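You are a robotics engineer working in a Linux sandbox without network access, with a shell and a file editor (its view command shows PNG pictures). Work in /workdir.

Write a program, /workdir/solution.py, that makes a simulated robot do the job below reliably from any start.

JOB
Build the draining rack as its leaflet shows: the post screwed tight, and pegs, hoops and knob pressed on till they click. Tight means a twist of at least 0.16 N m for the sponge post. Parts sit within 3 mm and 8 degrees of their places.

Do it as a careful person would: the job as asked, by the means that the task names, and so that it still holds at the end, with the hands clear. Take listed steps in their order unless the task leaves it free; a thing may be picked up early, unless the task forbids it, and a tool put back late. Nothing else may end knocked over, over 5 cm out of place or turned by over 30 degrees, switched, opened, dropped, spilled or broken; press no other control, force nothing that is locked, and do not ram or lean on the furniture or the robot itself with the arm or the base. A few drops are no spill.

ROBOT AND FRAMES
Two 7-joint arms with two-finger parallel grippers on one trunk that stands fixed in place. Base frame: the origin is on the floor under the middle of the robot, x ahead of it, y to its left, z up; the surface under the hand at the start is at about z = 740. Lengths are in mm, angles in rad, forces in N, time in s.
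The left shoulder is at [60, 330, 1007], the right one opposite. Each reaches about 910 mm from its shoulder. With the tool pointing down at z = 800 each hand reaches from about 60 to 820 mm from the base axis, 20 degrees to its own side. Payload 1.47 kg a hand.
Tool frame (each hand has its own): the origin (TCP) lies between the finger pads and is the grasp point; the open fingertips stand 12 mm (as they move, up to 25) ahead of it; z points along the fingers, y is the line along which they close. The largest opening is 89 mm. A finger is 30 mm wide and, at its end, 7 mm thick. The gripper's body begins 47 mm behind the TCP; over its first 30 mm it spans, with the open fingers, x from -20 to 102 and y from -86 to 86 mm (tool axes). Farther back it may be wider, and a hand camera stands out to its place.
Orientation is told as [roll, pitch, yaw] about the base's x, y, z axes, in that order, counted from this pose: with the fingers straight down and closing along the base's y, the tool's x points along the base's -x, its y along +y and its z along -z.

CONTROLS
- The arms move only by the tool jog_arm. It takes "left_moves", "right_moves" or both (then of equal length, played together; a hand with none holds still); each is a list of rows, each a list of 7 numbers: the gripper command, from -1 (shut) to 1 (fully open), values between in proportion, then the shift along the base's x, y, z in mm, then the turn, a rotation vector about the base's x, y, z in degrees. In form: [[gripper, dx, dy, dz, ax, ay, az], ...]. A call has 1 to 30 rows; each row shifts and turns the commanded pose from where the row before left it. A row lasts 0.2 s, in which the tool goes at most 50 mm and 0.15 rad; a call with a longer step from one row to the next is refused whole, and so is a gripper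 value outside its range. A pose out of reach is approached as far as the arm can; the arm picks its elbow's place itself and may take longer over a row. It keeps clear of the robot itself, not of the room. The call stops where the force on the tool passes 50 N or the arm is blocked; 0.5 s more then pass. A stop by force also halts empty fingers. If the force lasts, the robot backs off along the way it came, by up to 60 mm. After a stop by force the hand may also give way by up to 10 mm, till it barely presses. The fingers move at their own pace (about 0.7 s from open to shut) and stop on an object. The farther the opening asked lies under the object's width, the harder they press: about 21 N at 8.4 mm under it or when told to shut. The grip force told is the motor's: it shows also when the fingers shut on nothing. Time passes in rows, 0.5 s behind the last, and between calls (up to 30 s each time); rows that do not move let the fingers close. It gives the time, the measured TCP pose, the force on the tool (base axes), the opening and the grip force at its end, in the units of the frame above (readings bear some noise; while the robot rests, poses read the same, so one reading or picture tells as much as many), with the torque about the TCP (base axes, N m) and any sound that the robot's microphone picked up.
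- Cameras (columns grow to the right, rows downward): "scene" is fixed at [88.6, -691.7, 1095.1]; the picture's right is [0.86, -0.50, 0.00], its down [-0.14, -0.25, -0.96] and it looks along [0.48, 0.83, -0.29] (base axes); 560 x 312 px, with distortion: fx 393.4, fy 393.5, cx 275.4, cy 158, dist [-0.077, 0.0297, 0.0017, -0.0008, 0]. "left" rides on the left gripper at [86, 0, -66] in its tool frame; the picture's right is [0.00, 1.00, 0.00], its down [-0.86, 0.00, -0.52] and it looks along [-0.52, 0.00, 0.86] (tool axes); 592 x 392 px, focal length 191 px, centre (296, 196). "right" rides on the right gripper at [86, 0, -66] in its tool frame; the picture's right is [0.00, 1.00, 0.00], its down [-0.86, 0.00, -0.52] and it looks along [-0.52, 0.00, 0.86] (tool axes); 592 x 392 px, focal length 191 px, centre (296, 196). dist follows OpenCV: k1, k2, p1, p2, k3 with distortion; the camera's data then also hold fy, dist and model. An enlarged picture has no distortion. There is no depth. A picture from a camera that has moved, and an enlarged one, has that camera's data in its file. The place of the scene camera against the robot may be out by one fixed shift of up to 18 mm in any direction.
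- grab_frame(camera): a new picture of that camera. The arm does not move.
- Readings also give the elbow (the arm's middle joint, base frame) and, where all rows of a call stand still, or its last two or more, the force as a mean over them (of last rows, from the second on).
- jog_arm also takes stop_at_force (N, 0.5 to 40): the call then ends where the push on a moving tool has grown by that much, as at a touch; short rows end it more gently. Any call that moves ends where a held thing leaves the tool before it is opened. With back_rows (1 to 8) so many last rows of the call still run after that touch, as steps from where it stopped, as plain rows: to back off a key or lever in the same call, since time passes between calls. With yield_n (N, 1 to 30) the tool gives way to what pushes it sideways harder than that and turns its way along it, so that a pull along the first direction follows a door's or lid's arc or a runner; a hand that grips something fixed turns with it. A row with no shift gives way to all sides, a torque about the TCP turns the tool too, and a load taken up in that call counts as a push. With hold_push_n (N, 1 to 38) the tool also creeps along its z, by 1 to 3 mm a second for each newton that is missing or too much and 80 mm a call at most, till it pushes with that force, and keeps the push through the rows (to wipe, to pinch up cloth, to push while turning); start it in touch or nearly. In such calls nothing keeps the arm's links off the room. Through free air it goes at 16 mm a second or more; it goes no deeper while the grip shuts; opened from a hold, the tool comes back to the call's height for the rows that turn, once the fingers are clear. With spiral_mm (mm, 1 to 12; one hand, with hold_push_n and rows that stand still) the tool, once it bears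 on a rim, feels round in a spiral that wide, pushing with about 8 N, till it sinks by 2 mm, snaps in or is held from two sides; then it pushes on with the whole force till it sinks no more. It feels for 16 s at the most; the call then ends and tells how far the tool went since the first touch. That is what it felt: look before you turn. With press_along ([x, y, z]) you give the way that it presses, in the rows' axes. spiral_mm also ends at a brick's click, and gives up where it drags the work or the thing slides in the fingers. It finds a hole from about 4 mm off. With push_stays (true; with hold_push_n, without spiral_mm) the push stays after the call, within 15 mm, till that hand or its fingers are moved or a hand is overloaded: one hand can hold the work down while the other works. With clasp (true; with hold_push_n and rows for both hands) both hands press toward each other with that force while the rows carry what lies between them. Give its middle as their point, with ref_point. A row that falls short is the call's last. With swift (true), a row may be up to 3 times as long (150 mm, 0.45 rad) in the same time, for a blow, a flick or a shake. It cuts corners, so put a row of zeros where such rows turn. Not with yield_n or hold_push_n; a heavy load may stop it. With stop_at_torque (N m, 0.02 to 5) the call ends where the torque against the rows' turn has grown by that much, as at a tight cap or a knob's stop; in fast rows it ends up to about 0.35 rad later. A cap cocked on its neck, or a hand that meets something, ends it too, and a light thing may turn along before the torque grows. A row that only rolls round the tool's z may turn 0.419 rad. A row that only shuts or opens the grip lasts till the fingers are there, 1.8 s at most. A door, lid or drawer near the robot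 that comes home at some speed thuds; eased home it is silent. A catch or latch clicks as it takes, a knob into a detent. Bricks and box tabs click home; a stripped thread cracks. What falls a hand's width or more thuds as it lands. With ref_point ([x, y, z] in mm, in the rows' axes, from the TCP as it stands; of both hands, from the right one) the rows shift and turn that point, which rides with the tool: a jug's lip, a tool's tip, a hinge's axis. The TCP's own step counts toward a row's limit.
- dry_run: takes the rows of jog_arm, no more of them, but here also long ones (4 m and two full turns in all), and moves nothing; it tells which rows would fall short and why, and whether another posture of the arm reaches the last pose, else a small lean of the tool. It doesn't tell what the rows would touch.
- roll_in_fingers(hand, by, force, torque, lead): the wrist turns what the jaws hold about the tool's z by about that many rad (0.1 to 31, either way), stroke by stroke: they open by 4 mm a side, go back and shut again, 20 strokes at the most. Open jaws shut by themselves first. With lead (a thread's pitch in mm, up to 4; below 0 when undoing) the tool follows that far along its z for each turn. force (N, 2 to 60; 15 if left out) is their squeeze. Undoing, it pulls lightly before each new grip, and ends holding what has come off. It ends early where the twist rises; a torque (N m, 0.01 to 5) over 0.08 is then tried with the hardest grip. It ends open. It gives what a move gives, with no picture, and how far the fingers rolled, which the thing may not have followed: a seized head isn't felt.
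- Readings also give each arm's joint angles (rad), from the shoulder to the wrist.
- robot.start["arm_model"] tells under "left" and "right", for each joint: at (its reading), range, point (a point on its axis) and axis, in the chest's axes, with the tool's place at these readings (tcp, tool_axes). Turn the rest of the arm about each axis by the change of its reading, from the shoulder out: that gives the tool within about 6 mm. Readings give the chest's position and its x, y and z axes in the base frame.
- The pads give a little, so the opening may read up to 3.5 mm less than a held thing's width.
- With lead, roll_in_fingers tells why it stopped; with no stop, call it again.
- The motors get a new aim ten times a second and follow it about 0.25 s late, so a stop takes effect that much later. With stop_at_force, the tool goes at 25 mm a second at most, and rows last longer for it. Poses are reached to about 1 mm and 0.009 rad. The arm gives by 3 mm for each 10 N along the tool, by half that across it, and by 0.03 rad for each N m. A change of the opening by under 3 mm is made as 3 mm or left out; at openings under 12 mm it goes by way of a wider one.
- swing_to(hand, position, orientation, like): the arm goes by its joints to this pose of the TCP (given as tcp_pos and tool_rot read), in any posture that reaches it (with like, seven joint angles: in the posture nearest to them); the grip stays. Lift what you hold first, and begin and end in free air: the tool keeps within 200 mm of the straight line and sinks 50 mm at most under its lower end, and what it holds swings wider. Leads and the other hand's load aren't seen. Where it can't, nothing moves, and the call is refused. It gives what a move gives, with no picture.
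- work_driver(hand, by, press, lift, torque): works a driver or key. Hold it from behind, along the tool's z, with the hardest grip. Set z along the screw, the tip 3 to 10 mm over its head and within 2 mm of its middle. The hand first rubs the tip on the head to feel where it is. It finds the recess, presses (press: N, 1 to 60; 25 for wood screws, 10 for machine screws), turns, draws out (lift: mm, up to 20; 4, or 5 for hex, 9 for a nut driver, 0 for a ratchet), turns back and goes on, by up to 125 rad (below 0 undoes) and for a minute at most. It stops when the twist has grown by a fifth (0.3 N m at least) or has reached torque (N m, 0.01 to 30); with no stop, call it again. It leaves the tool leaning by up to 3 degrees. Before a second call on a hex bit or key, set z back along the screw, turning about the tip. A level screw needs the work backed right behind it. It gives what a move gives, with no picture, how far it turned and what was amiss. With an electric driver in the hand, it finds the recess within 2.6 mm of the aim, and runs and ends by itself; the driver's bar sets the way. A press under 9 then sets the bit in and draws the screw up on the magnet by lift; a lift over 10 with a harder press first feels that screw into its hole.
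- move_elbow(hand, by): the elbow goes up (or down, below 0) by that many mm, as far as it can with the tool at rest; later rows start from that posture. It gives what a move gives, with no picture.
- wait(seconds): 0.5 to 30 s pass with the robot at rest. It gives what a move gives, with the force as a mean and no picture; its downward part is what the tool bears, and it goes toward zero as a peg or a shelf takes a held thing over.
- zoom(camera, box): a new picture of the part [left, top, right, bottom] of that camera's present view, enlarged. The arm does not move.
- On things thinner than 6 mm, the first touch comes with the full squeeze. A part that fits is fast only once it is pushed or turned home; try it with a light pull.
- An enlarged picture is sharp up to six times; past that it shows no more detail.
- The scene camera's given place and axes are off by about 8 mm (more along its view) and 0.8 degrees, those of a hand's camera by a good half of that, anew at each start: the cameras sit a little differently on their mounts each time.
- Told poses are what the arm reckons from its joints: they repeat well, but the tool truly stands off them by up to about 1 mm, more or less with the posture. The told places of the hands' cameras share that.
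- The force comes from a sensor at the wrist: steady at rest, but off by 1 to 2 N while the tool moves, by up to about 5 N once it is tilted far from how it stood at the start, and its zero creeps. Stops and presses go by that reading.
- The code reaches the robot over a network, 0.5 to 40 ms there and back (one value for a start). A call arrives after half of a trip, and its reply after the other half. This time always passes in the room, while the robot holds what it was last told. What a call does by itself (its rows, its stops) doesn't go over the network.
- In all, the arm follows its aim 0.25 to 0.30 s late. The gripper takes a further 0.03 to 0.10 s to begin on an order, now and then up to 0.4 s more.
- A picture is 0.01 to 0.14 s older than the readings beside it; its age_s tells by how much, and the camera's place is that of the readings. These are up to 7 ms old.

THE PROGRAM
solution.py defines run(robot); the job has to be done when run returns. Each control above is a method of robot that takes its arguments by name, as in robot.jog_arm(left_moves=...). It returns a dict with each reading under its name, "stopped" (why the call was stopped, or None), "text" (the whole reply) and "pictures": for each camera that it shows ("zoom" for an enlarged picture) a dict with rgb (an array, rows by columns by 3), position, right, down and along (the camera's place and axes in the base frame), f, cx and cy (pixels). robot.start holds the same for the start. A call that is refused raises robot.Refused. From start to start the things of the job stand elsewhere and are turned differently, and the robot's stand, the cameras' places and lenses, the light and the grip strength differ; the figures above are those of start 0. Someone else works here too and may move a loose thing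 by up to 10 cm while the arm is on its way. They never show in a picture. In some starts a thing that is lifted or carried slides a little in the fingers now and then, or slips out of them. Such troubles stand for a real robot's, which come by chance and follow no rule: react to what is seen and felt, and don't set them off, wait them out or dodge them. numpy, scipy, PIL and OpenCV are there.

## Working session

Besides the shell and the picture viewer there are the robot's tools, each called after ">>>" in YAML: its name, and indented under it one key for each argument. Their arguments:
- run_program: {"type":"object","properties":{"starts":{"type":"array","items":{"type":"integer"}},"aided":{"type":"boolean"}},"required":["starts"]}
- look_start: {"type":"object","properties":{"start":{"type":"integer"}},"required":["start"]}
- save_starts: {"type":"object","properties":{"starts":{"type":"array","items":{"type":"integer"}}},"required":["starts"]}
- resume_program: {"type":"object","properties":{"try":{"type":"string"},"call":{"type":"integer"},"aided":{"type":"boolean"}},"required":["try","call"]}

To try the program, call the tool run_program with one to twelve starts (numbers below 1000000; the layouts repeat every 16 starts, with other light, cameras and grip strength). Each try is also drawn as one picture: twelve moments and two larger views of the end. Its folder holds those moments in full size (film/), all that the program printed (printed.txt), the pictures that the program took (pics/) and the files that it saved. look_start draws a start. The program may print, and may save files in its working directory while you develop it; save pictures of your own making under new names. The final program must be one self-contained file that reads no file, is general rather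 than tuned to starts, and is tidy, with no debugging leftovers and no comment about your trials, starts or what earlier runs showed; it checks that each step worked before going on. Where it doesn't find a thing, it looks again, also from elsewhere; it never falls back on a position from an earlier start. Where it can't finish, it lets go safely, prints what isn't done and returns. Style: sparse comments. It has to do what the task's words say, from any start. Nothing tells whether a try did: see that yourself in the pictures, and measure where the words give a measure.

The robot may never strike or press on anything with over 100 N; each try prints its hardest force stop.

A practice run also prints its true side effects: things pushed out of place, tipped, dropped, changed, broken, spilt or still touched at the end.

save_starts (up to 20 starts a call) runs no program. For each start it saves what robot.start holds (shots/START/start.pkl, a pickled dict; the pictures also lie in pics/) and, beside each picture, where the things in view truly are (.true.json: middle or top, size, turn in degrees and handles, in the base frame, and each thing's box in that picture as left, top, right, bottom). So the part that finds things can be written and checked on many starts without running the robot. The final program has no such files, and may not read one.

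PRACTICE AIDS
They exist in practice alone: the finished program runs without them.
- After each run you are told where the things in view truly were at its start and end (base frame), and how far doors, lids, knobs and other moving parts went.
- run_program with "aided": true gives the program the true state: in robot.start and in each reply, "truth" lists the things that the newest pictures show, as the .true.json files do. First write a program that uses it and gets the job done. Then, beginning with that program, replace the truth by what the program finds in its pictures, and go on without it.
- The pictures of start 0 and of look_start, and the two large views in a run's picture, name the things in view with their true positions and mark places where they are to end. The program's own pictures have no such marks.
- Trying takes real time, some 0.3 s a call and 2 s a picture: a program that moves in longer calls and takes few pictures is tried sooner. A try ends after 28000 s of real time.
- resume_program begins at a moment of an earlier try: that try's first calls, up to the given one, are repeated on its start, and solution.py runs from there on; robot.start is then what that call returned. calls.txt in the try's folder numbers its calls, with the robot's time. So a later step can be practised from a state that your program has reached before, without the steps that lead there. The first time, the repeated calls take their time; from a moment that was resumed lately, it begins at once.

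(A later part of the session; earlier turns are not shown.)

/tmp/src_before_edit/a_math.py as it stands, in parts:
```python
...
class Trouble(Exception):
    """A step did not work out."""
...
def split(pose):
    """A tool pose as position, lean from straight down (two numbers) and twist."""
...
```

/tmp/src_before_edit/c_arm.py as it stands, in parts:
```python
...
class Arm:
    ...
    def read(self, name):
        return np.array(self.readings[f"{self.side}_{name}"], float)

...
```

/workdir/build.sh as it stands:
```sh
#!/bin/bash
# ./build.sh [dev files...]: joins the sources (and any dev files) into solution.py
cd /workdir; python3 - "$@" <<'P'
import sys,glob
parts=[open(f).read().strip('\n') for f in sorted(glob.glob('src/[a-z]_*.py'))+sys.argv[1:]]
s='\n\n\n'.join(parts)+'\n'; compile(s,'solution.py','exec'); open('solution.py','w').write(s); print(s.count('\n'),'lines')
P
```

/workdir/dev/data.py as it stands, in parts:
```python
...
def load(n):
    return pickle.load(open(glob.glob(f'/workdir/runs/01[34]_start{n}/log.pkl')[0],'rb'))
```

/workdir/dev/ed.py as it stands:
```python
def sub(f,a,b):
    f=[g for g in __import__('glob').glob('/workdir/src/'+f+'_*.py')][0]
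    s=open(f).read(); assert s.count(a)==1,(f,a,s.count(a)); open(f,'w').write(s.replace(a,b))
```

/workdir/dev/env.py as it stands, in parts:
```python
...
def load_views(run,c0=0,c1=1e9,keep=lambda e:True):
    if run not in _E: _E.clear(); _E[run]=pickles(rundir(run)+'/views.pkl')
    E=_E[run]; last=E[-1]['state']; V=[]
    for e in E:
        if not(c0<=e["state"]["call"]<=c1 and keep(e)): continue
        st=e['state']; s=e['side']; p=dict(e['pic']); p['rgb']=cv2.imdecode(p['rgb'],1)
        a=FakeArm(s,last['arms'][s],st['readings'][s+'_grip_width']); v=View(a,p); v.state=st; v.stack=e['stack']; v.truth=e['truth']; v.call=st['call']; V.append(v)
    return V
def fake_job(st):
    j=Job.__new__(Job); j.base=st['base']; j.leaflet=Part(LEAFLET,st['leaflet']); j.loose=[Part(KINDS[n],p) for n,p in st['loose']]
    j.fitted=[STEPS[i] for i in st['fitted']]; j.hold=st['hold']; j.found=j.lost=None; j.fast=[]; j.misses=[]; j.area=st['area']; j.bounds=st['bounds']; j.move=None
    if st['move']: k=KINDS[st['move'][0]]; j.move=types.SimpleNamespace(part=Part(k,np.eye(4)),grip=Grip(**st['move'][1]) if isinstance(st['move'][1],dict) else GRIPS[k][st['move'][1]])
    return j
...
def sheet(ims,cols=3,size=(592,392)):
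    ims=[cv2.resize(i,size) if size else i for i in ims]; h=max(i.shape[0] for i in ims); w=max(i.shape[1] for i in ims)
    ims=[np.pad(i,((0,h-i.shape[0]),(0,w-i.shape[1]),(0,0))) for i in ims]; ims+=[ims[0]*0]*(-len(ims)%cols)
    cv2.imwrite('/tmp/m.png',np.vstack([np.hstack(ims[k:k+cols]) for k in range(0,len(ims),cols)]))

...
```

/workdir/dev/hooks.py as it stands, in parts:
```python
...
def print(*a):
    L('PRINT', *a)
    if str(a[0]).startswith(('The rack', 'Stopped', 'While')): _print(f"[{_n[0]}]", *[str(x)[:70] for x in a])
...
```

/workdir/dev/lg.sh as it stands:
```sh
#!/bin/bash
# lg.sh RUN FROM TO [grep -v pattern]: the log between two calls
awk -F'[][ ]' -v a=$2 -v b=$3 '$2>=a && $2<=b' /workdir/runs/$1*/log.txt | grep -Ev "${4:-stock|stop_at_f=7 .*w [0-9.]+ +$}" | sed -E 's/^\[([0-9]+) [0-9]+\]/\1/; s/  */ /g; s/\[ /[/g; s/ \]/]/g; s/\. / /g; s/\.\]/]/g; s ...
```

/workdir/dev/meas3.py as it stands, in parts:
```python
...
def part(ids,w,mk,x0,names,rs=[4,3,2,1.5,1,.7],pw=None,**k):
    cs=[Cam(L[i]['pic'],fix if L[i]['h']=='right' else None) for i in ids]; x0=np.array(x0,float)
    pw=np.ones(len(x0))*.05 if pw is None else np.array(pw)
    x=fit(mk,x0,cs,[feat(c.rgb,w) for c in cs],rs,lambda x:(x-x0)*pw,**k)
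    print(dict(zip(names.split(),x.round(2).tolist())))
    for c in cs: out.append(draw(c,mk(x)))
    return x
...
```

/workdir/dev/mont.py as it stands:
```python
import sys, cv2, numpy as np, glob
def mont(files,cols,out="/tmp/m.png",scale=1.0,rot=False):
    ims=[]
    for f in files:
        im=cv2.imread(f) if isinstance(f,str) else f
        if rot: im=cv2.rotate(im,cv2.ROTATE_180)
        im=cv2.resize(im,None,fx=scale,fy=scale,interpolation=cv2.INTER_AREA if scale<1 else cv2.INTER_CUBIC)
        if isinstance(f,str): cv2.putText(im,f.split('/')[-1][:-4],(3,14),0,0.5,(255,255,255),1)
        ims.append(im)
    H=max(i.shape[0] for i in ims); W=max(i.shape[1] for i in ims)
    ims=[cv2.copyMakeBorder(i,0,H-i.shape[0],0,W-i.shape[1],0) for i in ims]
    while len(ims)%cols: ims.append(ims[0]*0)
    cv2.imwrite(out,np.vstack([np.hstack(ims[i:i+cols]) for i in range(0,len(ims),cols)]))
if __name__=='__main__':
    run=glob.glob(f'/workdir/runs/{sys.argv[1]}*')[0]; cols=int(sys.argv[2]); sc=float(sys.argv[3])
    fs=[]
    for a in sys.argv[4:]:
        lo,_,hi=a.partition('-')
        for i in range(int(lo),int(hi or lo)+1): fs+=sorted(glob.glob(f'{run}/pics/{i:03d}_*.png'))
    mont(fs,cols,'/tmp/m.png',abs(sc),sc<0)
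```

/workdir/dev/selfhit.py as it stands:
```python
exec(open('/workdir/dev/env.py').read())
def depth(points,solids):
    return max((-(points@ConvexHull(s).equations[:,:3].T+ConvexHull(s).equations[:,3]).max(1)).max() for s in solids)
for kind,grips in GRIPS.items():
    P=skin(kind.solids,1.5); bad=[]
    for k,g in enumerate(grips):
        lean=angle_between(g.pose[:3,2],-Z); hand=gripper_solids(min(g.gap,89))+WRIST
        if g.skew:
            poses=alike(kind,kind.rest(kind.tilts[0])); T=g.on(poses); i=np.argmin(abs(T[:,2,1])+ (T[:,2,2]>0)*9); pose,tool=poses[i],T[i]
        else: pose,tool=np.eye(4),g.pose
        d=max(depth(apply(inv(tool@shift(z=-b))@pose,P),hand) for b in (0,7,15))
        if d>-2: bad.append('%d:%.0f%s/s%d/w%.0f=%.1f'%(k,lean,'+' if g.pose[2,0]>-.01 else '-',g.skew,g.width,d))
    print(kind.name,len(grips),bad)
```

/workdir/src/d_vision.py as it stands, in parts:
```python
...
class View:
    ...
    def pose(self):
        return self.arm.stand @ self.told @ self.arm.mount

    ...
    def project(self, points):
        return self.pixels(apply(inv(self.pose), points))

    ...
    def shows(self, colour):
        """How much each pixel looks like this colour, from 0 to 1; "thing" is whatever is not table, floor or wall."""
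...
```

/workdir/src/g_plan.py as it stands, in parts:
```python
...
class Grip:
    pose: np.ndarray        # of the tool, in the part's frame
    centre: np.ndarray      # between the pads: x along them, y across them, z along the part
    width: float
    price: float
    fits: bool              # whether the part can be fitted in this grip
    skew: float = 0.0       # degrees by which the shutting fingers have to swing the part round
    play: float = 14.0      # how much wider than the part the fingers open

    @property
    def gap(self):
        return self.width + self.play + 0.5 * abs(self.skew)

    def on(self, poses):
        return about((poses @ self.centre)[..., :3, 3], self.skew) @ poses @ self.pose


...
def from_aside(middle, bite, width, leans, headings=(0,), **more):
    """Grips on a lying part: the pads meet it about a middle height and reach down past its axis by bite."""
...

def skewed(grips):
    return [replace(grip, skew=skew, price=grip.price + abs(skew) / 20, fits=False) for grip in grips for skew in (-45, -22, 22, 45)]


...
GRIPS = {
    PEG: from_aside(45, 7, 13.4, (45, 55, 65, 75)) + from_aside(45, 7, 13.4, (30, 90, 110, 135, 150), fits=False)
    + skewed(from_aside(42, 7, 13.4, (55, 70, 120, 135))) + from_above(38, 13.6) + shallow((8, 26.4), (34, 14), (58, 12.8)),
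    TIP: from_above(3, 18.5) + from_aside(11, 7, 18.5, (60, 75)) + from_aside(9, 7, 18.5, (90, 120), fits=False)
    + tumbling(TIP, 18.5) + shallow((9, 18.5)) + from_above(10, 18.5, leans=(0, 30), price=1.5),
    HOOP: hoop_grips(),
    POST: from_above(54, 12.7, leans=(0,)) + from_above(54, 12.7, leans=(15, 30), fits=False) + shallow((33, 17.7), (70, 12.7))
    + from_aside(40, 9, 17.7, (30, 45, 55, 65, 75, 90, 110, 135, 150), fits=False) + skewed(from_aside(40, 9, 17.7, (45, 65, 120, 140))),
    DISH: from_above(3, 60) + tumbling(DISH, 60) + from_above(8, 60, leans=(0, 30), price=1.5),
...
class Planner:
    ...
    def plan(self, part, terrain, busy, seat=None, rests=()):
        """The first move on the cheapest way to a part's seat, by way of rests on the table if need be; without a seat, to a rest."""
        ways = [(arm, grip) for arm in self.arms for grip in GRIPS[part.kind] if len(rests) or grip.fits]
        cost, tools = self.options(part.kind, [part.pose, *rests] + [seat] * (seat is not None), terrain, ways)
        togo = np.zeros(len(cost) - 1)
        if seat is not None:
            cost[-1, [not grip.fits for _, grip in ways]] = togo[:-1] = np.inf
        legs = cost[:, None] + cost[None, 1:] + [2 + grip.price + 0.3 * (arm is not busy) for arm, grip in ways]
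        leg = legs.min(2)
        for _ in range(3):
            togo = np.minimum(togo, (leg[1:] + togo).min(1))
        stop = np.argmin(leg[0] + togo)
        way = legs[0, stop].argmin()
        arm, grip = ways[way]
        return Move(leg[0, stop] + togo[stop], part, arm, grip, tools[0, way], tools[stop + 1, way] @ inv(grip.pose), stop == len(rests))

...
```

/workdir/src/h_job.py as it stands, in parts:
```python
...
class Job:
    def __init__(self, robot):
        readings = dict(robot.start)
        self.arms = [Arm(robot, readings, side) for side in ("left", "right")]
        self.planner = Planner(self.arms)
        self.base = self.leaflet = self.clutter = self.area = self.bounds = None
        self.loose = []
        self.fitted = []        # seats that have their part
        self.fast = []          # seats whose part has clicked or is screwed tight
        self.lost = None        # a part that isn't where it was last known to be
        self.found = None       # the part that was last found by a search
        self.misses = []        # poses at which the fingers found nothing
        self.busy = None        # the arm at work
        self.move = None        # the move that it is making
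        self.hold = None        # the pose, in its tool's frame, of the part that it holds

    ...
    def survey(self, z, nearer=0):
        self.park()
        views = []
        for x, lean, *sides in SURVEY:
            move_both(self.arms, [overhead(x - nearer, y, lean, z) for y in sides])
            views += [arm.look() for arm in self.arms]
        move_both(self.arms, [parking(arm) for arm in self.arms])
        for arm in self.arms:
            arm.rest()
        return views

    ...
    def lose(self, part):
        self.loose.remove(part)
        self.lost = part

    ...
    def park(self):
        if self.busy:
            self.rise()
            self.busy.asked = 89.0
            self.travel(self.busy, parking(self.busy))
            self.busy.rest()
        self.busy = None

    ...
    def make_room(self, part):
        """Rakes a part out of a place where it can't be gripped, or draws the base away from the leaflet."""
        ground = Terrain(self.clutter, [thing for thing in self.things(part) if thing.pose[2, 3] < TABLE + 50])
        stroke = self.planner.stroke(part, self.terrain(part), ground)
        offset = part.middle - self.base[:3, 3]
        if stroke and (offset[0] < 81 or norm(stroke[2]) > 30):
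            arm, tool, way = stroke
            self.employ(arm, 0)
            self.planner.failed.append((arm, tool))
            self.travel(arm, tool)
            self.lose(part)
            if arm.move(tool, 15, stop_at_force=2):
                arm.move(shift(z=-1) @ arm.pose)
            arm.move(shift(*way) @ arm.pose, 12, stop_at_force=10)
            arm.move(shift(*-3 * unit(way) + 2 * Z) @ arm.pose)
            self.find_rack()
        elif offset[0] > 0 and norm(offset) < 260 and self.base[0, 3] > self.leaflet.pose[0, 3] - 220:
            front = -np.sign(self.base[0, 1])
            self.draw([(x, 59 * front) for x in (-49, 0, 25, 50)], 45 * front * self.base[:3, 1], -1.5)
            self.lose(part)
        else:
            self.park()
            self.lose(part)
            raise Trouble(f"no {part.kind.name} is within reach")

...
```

```bash
cd /workdir && python3 - <<'P'
exec(open('/workdir/dev/ed.py').read())
sub('g','''    @property
    def gap(self):
        return self.width + self.play + 0.5 * abs(self.skew)
''','''    @property
    def gap(self):
        return self.width + self.play
''')
sub('g','''def skewed(grips):
    return [replace(grip, skew=skew, price=grip.price + abs(skew) / 20, fits=False) for grip in grips for skew in (-45, -22, 22, 45)]
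''','''def skewed(grips, *plays):
    return [replace(grip, skew=side * skew, play=play, price=grip.price + skew / 20, fits=False)
            for grip in grips for skew, play in zip((22, 45), plays) for side in (-1, 1)]
''')
sub('g','skewed(from_aside(42, 7, 13.4, (55, 70, 120, 135)))','skewed(from_aside(50, 7, 13.4, (55, 70, 120, 135)), 26, 63)')
sub('g','skewed(from_aside(40, 9, 17.7, (45, 65, 120, 140)))','skewed(from_aside(45, 9, 17.7, (45, 65, 120, 140)), 36, 62)')
sub('g','''for grip in GRIPS[part.kind] if len(rests) or grip.fits]''','''for grip in GRIPS[part.kind]
                if grip.fits or len(rests) and not (grip.skew and part.astray)]''')
P
./build.sh dev/hooks.py; python3 dev/selfhit.py; python3 dev/srch.py 031_start51 930 1060 knob
```

```text
2070 lines
cup peg 75 ['44:135+/s-45/w13=-1.4', '45:135+/s45/w13=-1.4', '48:135-/s-45/w13=-1.4', '49:135-/s45/w13=-1.4']
peg tip 28 []
plate hoop 69 ['17:45+/s0/w6=-0.5', '18:45-/s0/w6=-0.5', '39:45+/s0/w6=-0.5', '40:45-/s0/w6=-0.5']
sponge post 67 ['7:90+/s0/w18=-1.5', '8:90-/s0/w18=-1.5', '61:140+/s-45/w18=1.8', '62:140+/s45/w18=1.8', '65:140-/s-45/w18=1.8', '66:140-/s45/w18=1.8']
sponge dish 14 []
brush hanger 24 []
knob 15 []
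cutlery beaker 17 []
cutlery divider 40 []
start51 942 knob local 3s 1.06(708,-130,22;0) 0.63(568,-219,9;10) 0.28(613,-217,10;0) -0.39(695,-194,197;10)/ T
start51 951 knob close 3s 0.96(716,-158,22;0) T
start51 960 knob close 3s 0.91(570,-216,22;0) T
start51 970 knob SUR 11s 0.95(706,-215,22;0) 0.23(984,223,10;0) 0.17(1004,327,10;0) 0.11(342,-571,10;0) T
start51 990 knob close 3s 1.19(712,-212,21;10) T
start51 1020 knob local 3s 1.12(663,-216,21;10) 0.80(665,-123,10;0) 0.75(668,-74,10;0) -0.00(709,-213,10;0) T
start51 1029 knob close 3s 1.33(655,-221,22;0) T
start51 1038 knob close 4s 0.93(666,-158,21;10) T
start51 1047 knob close 3s 1.00(671,-93,21;10) T
start51 1057 knob SUR 4s 0.84(657,-195,17;3)/ 0.45(671,32,10;0) 0.36(777,392,10;0) 0.02(709,-213,10;0) T
```

```bash
cd /workdir && cat dev/env.py | sed -n 1,80p; W=170 dev/lg.sh 031_start51 925 1000 | head -50
```

```text
import glob,sys,types,pickle,time
sys.path.insert(0,'/workdir/dev')
for _f in sorted(glob.glob('/workdir/src/[a-z]_*.py')): exec(compile(open(_f).read(),_f,'exec'))
from mont import mont
np.set_printoptions(precision=2,suppress=True,linewidth=190)
KINDS={k.name:k for k in KIT}
class FakeArm:
    def __init__(s,side,st=None,opening=89):
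        s.side=side; s.mount=s.stand=np.eye(4); s.white=None; s.opening=opening
        if st: s.__dict__.update(st)
def pickles(path):
    out=[]
    with open(path,'rb') as f:
        while True:
            try: out.append(pickle.load(f))
            except EOFError: return out
def rundir(run): return glob.glob(f'/workdir/runs/{run}*')[0]
_E={}
def load_views(run,c0=0,c1=1e9,keep=lambda e:True):
    if run not in _E: _E.clear(); _E[run]=pickles(rundir(run)+'/views.pkl')
    E=_E[run]; last=E[-1]['state']; V=[]
    for e in E:
        if not(c0<=e["state"]["call"]<=c1 and keep(e)): continue
        st=e['state']; s=e['side']; p=dict(e['pic']); p['rgb']=cv2.imdecode(p['rgb'],1)
        a=FakeArm(s,last['arms'][s],st['readings'][s+'_grip_width']); v=View(a,p); v.state=st; v.stack=e['stack']; v.truth=e['truth']; v.call=st['call']; V.append(v)
    return V
def fake_job(st):
    j=Job.__new__(Job); j.base=st['base']; j.leaflet=Part(LEAFLET,st['leaflet']); j.loose=[Part(KINDS[n],p) for n,p in st['loose']]
    j.fitted=[STEPS[i] for i in st['fitted']]; j.hold=st['hold']; j.found=j.lost=None; j.fast=[]; j.misses=[]; j.area=st['area']; j.bounds=st['bounds']; j.move=None
    if st['move']: k=KINDS[st['move'][0]]; j.move=types.SimpleNamespace(part=Part(k,np.eye(4)),grip=Grip(**st['move'][1]) if isinstance(st['move'][1],dict) else GRIPS[k][st['move'][1]])
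    return j
def draw(view,outs,xs,S=1,crop=None):
    im=cv2.resize(view.rgb[...,::-1],None,fx=S,fy=S,interpolation=cv2.INTER_CUBIC); allp=[]
    for o,x in zip(outs,xs):
        if o.view is not view: continue
        o.match(x,1); ok=o.agrees(x); px=(view.pixels(apply(o.to_camera(x),o.points))+.5)*S-.5; allp+=list(px)
        for (u,v),k in zip(px,ok):
            if 0<=u<im.shape[1]-1 and 0<=v<im.shape[0]-1: cv2.circle(im,(int(round(u)),int(round(v))),S//3,(255,255,0) if k else (255,0,255),-1)
    if crop and allp:
        a=np.maximum(np.min(allp,0)-crop,0).astype(int); b=(np.max(allp,0)+crop).astype(int); im=im[a[1]:b[1],a[0]:b[0]]
    return im
def show_parts(view,parts,S=1,crop=None):
    return draw(view,[Outline(view,p.kind.solids,p.kind.colour,lambda x,p=p:p.pose) for p in parts],[None]*len(parts),S,crop)
def real_job(S):
    j=fake_job(S); j.clutter=cv2.imdecode(S['clutter'],0); j.arms=[]; rd=dict(S['readings'])
    for side in('left','right'):
        a=Arm.__new__(Arm); a.side=side; a.readings=rd; a.outward=1 if side=='left' else -1
        a.zero,a.limits,a.pivots,a.axes,a.tool,_=S['model'][side]; a.__dict__.update(S['arms'][side]); j.arms.append(a)
    j.planner=Planner(j.arms); j.busy=None; return j
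def rack_overlay(v,j,S=2,crop=None):
    outs=[Outline(v,s,'white',lambda x:j.base) for s in(STUD_TOPS,RING_TOP)]+[Outline(v,p.kind.solids,p.kind.colour,lambda x,p=p:p.pose) for p in j.rack()]
    if j.hold is not None: outs.append(Outline(v,j.move.part.kind.solids,j.move.part.kind.colour,lambda x:v.tool@j.hold))
    return draw(v,outs,[None]*len(outs),S,crop)

def state_at(run,call): return [s for s in pickles(rundir(run)+'/states.pkl') if s['call']<=call][-1]
def true(v,name): return [t for t in v.truth or () if name in t['name']]
def sheet(ims,cols=3,size=(592,392)):
    ims=[cv2.resize(i,size) if size else i for i in ims]; h=max(i.shape[0] for i in ims); w=max(i.shape[1] for i in ims)
    ims=[np.pad(i,((0,h-i.shape[0]),(0,w-i.shape[1]),(0,0))) for i in ims]; ims+=[ims[0]*0]*(-len(ims)%cols)
    cv2.imwrite('/tmp/m.png',np.vstack([np.hstack(ims[k:k+cols]) for k in range(0,len(ims),cols)]))

def crop(v,p,r=28,size=196):
    c=v.project(np.array(p,float)[None])[0]; k=r*v.f/apply(inv(v.pose),np.array(p,float))[2]
    M=np.array([[size/2/k,0,size/2-c[0]*size/2/k],[0,size/2/k,size/2-c[1]*size/2/k]]); im=cv2.warpAffine(v.rgb[...,::-1],M,(size,size),flags=cv2.INTER_CUBIC)
    im=np.uint8(255*(im/255)**0.7); cv2.putText(im,str(v.call),(2,12),0,.4,(255,255,255)); return im
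926 sight_rack q 0.70 n 736 [0.2 0.3 0.3 -0.1]
926 sits q 0.53 n 145 [0.3 -0.2 0.3]
926 STEP 15 knob
928 MOVE knob [522.4 140.5 749.6] right lean 0+ skew 0 cost 2.6 final
931 sight_part q 0.94 n 79 [0.4 0.2]
937 grip 0 20.8 27.8 [522.8 141.1 772.6] [-0.1 -0.2 -0.6]
937 insert
938 PRINT DROP
939 PRINT knob: the knob has slipped out of the fingers
939 search
948 candidates [('1.06', [708.0, -130.0, 762.0], [0.0, -10.0, -0.0], 0), ('1.00', [708.0, -131.0, 762.0], [-2.0, 10.0, 0.0], 0), ('1.00', [708.0, -130.0, 762.0], [-0.0, 1
957 candidates [('0.96', [717.0, -158.0, 762.0], [-6.0, -8.0, 0.0], 0), ('0.95', [717.0, -158.0, 762.0], [6.0, 8.0, -0.0], 0), ('0.92', [716.0, -157.0, 762.0], [-8.0, 6.0
966 candidates [('0.91', [570.0, -217.0, 762.0], [0.0, -10.0, 0.0], 0), ('0.91', [571.0, -216.0, 762.0], [10.0, -0.0, 0.0], 0), ('0.91', [570.0, -217.0, 762.0], [-0.0, 10
966 survey
987 candidates [('0.94', [708.0, -215.0, 762.0], [10.0, 0.0, -0.0], 0), ('0.94', [708.0, -215.0, 762.0], [-10.0, -0.0, 0.0], 0), ('0.92', [709.0, -215.0, 762.0], [-10.0, 
996 candidates [('1.42', [709.0, -214.0, 762.0], [10.0, 0.0, 0.0], 0), ('1.42', [709.0, -214.0, 762.0], [-10.0, -0.0, -0.0], 0), ('1.20', [713.0, -212.0, 762.0], [-0.0, 0
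996 PRINT found knob [709.1 -213.9 762.4] [10 0.2 0] True False
998 CLEARING None None
998 NO MOVE
998 make_room
998 stroke []
998 draw
```

```bash
cd /workdir && python3 - <<'P'
exec(open('/workdir/dev/env.py').read())
V=load_views('031_start51',939,997,lambda e:'search' in e['stack'])
print([ (v.call,int(v.f)) for v in V])
vs=V[:3]; ims=[]
j=fake_job(vs[0].state); print(j.base[:3,3], j.base[:2,0])
for v in vs:
    c=v.project(j.base[:3,3][None])[0]; 
    M=np.array([[2.2,0,296-2.2*c[0]],[0,2.2,196-2.2*c[1]]])
    ims.append(cv2.warpAffine(v.rgb[...,::-1],M,(592,392),flags=cv2.INTER_CUBIC))
for v in vs:
    c=v.project(j.base[:3,3][None])[0]; 
    M=np.array([[2.2,0,296-2.2*c[0]],[0,2.2,196-2.2*c[1]]])
    ims.append(cv2.warpAffine(np.dstack([np.uint8(255*v.shows('black'))]*3),M,(592,392),flags=cv2.INTER_CUBIC))
sheet(ims,3)
P
```

```text
[(942, 191), (945, 191), (948, 191), (951, 637), (954, 637), (957, 637), (960, 637), (963, 637), (966, 637), (970, 191), (971, 191), (973, 191), (974, 191), (976, 191), (977, 191), (979, 191), (980, 191), (982, 191), (983, 191), (985, 191), (986, 191), (990, 637), (993, 637), (996, 637)]
[638.41 -90.23 740.04] [ 0.01 -1.  ]
```

View /tmp/m.png

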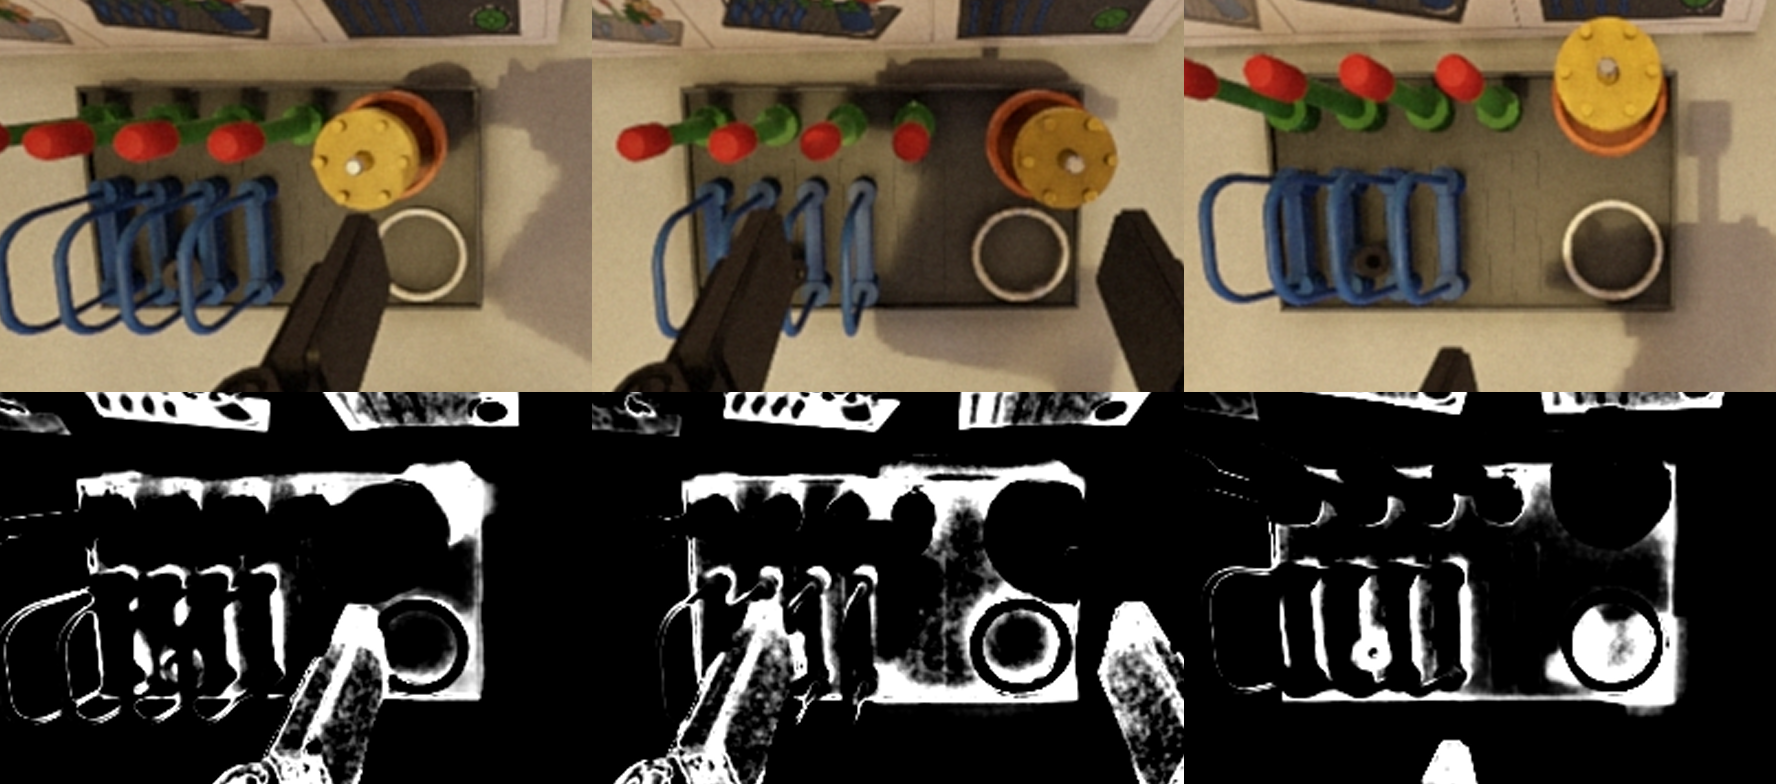

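```bash
cd /workdir && ls runs/031_start51; tail -c 1500 runs/031_start51/printed.txt; grep -l "make_room" runs/*/log.txt; python3 dev/sm.py 031 
```

```text
calls.txt
film
film.png
log.txt
pics
printed.txt
solution.py
states.pkl
views.pkl
[1956] Stopped the knob could not be fitted
[2044] Stopped: CAP. Not done: cutlery divider
wall 3337 sim 2160
runs/026_start37/log.txt
runs/027_start39/log.txt
runs/028_start38/log.txt
runs/028_start41/log.txt
runs/028_start42/log.txt
runs/028_start43/log.txt
runs/029_start47/log.txt
runs/031_start51/log.txt
031_start48 survey | 0@19 l65+ DROP F(540,76,14;2)/ l55+> l0+. | 1@107 r45- E.5 | 2@184 r45- E r65+. T1.6 | 3@236 l55+s> !slip F(825,402,14;-1) l65+ DROP F(706,96,25;-1)^ C:None lI r65+. | 4@360 l15+. | 5@392 l15+ !noshut@402 F(444,270,9;10) l15+. | 6@452 l15+. | 7@483 l30+. | 8@514 l0+. | 9@549 l0+. | 10@585 l0+ DROP F(668,211,39;10) l0+. | 11@650 l0+ DROP F(649,243,39;10) l0+. | 12@716 l45-> r0+ DROP survey F(644,-45,27;-1)^ r140+s> l140+s> !met@829 r140+s> !met@841 l140+s> !met@852 l120+s> !met@861 l140+s> !met@873 l120-s> !met@885 r120+s> !noshut@900 !STOP@900 !nothru@902 | 13@904 r0+. F(684,-92,20;10)^ !notsit@950 r15+. F(680,-93,20;10)^ !notsit@998 r45+. F(676,-96,20;10)^ !notsit@1046 r45+. F(672,-94,20;10)^ !notsit@1094 r15+. F(674,-97,20;10)^ !notsit@1142 r45+. F(670,-94,20;10)^ !notsit@1190 r30+. F(670,-98,23;10)/ !notsit@1238 r15+. F(670,-99,20;10)^ !notsit@1286 r45+. F(668,-98,20;10)^ !notsit@1334 r45+. F(667,-99,20;10)^ !notsit@1382 r45+. F(664,-97,20;10)^ !notsit@1430 r45+. F(660,-100,20;10)^ !notsit@1478 r45+. F(657,-99,20;10)^ !notsit@1526 r15+. F(659,-100,20;10)^ !notsit@1574 r45+. F(655,-100,20;10)^ !notsit@1622 r45+. F(654,-100,20;10)^ !notsit@1670 !STOP@1670 | 14@1672 r0+. F(654,-103,38;10)/ !notsit@1718 r15+ r15+.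 F(653,-99,39;10)/ !notsit@1768 r0+ DROP F(650,-104,34;10)/ r0+ r0+. F(655,-100,35;10)/ !notsit@1849 r0+. F(650,-104,34;10)/ !notsit@1896 r0+ r0+. F(650,-98,35;10)/ !notsit@1946 r15+ r15+. F(657,-102,34;10)/ !notsit@1996 r0+ r0+. F(654,-98,35;10)/ !notsit@2046 r15+ r30+. F(656,-100,35;10)/ !notsit@2101 r0+ r0+. F(653,-101,35;10)/ !notsit@2151 r0+ r0+. F(654,-101,34;10)/ !notsit@2202 r15+ r15+. !STOP@2230 | 15@2234 !STOP@2234
031_start49 survey | 0@19 r65+. | 1@59 r65+. T2.7 | 2@102 l125+> l65+ DROP F(652,15,25;-1)^ l125+> l65+. | 3@210 l90+> l65+ DROP F(551,83,15;3)/ l75+. | 4@300 l15+. | 5@333 l15+.. | 6@374 l15+. | 7@408 l15+. | 8@439 l0+. | 9@474 l0+. | 10@509 l0+ DROP F(648,138,39;10) l0+. | 11@577 l45+> l0+. | 12@635 l45-> r0+. tighten | 13@746 l45+. | 14@795 r0+ DROP F(568,-39,22;10)/ r30+ r30+. | 15@869 r15+. | 16@912 r0+. | 17@941 r15+. !PRINT_The_rack_is_built.
031_start50 survey | 0@19 l65+ DROP F(642,-5,26;-1)^ l110+> l65+. | 1@108 l65+ DROP F(610,144,14;-1) l45- E* !nothru@152 l45+. | 2@204 r65+. | 3@246 l125+> l65+. T1.6 | 4@306 l30+. | 5@340 l30+ DROP F(672,84,9;-10) l30+ !noshut@379 F(467,38,9;10) l30+.. | 6@444 r45+. | 7@477 C:hoop r15+> r144+> l60+. | 8@547 l0+. | 9@587 l15+. | 10@624 l15+. | 11@661 l30+. | 12@699 l45-> r0+ DROP survey* F(703,-182,28;-1)^ C:None rI r65+> r0+. tighten | 13@974 r45+. | 14@1005 r15+ r15+. | 15@1041 r15+. | 16@1081 r0+. | 17@1110 r30+ DROP F(623,-308,25;-1) r55+> !met@1149 r55-> !met@1163 r75-> E !nothru@1181 r45-> !noshut@1204 F(478,-94,25;-1) r75-> r0+. !PRINT_The_rack_is_built.
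031_start51 survey | 0@19 l65+ DROP F(627,34,26;-1)^ l125+> l65+. | 1@107 l45-. | 2@148 r65+. | 3@189 l110+> l65+. | 4@250 l15+. | 5@284 l15+. | 6@315 r15-. | 7@347 l30+. | 8@383 l0+. | 9@423 l0+. | 10@459 l0+. | 11@495 l15+ DROP F(666,128,39;10) l15+. | 12@561 r65+> E !nothru@575 r65+> r0+ DROP survey F(547,-185,15;2)/ r45+> r0+. tighten | 13@793 r15+ DROP F(554,-264,8;10) r45+. | 14@853 r0+ DROP F(591,-117,19;10)^ r30+. | 15@926 r0+ DROP survey F(709,-214,22;0)^ C:None room draw survey F(654,-220,22;-0)^ C:None room draw survey F(590,-234,22;0)^ C:None room draw survey* F(630,-0,22;-0)^ C:None room survey F(507,-18,22;-0)^ C:None room !noreach@1401 survey F(506,-19,22;-0)^ C:None room !noreach@1487 survey F(507,-19,22;-0)^ C:None room !noreach@1583 survey F(507,-18,22;-0)^ C:None room !noreach@1678 survey F(506,-18,22;-0)^ C:None room !noreach@1774 survey F(506,-18,22;-0)^ C:None room !noreach@1869 survey F(506,-18,22;-0)^ C:None room !noreach@1956 !STOP@1956 | 16@1956 r0+. | 17@1985 r30+ DROP F(540,-319,25;-1) r55+> !met@2024 r45-> !STOP@2044
```

```bash
cd /workdir && python3 dev/sm.py 026 027 028 029_start47 | grep -o "start[0-9]* \|[^|]*room[^|]*" | cut -c1-420
```

```text
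start37 
 14@675 F(606,-195,18;-10)^ room F(561,-194,19;-10)^ rI !met@739 rI F(427,20,7;-10) l126-> l30-. 
start39 
 3@467 F(823,-79,14;-1) room draw F(823,-79,14;-1) room draw F(823,-80,14;-1) room F(818,-80,14;-1) rI l45- E l65+.
start38 
 2@129 l135+s> !nothru@141 r45- DROP !noroom@169 r15+ F(424,57,14;-1) r65+. 
 15@1006 r0+ DROP F(637,-147,21;-0)^ room F(641,-157,22;0)^ rI r54+> E !nothru@1125 r54+> r15+.33 !noseat@1454 r0+.33 !noseat@1766 r0+.33 !noseat@2074 r15+.33 !noseat@2380 r15+.33 !noseat@2688 r0+.33 !noseat@2997 !STOP@2997 
start41 
 3@248 room F(340,126,14;-1) room F(342,127,14;-1) rI r75+. 
 15@1320 r0+ DROP F(674,-219,22;10)^ room draw !nobase@1368 r30+ !nothru@1375 r0+ !nothru@1377 r30- F(658,-169,10;10) r0+* F(659,-140,10;10) rI !met@1442 rI F(652,-165,10;-10) rI F(482,-244,10;10) l15+ !met@1509 l30+ F(525,-177,26;9)/ r15+ F(482,-252,10;-0) r126-> !met@1564 l126-> F(527,-178,10;-0) l54+> !met@1608 !STOP@1608 
start42 
 13@1990 r15+ DROP F(621,-24,8;10) room !nobase@2036 F(624,-35,8;10) rI* !nothru@2411 !slip F(593,-15,8;10) rI* !STOP@2775 
start43 
 12@743 draw r65+s> r0+ DROP F(487,6,16;-1) l65+> r0+. tighten !noroom@902 tighten !noroom@905 tighten !noroom@908 tighten !noroom@913 tighten !noroom@918 tighten !noroom@923 E tighten !noroom@931 !STOP@931 
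 15@1056 r30+ DROP F(730,-137,22;10)^ room draw !nobase@1106 r0+>* F(694,91,10;10) r30+ F(598,118,10;-0) l54+> !met@1176 l36-> !met@1186 l36-> !met@1196 l54+> !met@1206 l90+> !met@1217 l54+> !met@1229 !STOP@1229 
start47 
 12@496 draw C:None room !noreach@519 survey* F(793,158,38;-3)/ C:None room survey F(905,-307,16;-1) C:None rI C:None lI C:None lI C:None lI C:None lI C:None lI C:None lI C:None lI C:None lI C:None lI C:None lI C:None lI C:None lI C:None lI C:None lI C:None lI C:None lI C:None lI C:None lI C:None lI C:None lI C:None lI C:None lI C:None lI C:None lI C:None lI C:None lI C:None lI !STOP@1222
```

```bash
cd /workdir && python3 - <<'P'
exec(open('/workdir/dev/env.py').read())
out=[]
for d in sorted(glob.glob('/workdir/runs/0[23]*')):
    try:
        with open(d+'/states.pkl','rb') as f: s=pickle.load(f)
        out.append((int(d.split('start')[1])%16,round(s['leaflet'][0,3]-s['base'][0,3])))
    except Exception as e: pass
print(sorted(set(out)))
P
```

```text
[(0, 115), (1, 105), (1, 107), (2, 111), (2, 113), (3, 104), (3, 107), (4, 119), (5, 113), (5, 114), (6, 109), (7, 117), (8, 137), (9, 103), (10, 107), (11, 104), (12, 141), (13, 117), (14, 119), (15, 129)]
```

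```bash
cd /workdir && python3 - <<'P'
exec(open('/workdir/dev/ed.py').read())
sub('h','self.leaflet.pose[0, 3] - 220:','self.leaflet.pose[0, 3] - 145:')
sub('h','''            self.park()
            self.lose(part)
            raise Trouble(f"no {part''','''            self.park()
            self.lose(part)
            self.misses.append(part.pose)
            raise Trouble(f"no {part''')
sub('h','# poses at which the fingers found nothing','# poses at which the fingers found nothing, or which they can\'t reach')
P
./build.sh dev/hooks.py
```

```text
2071 lines
```

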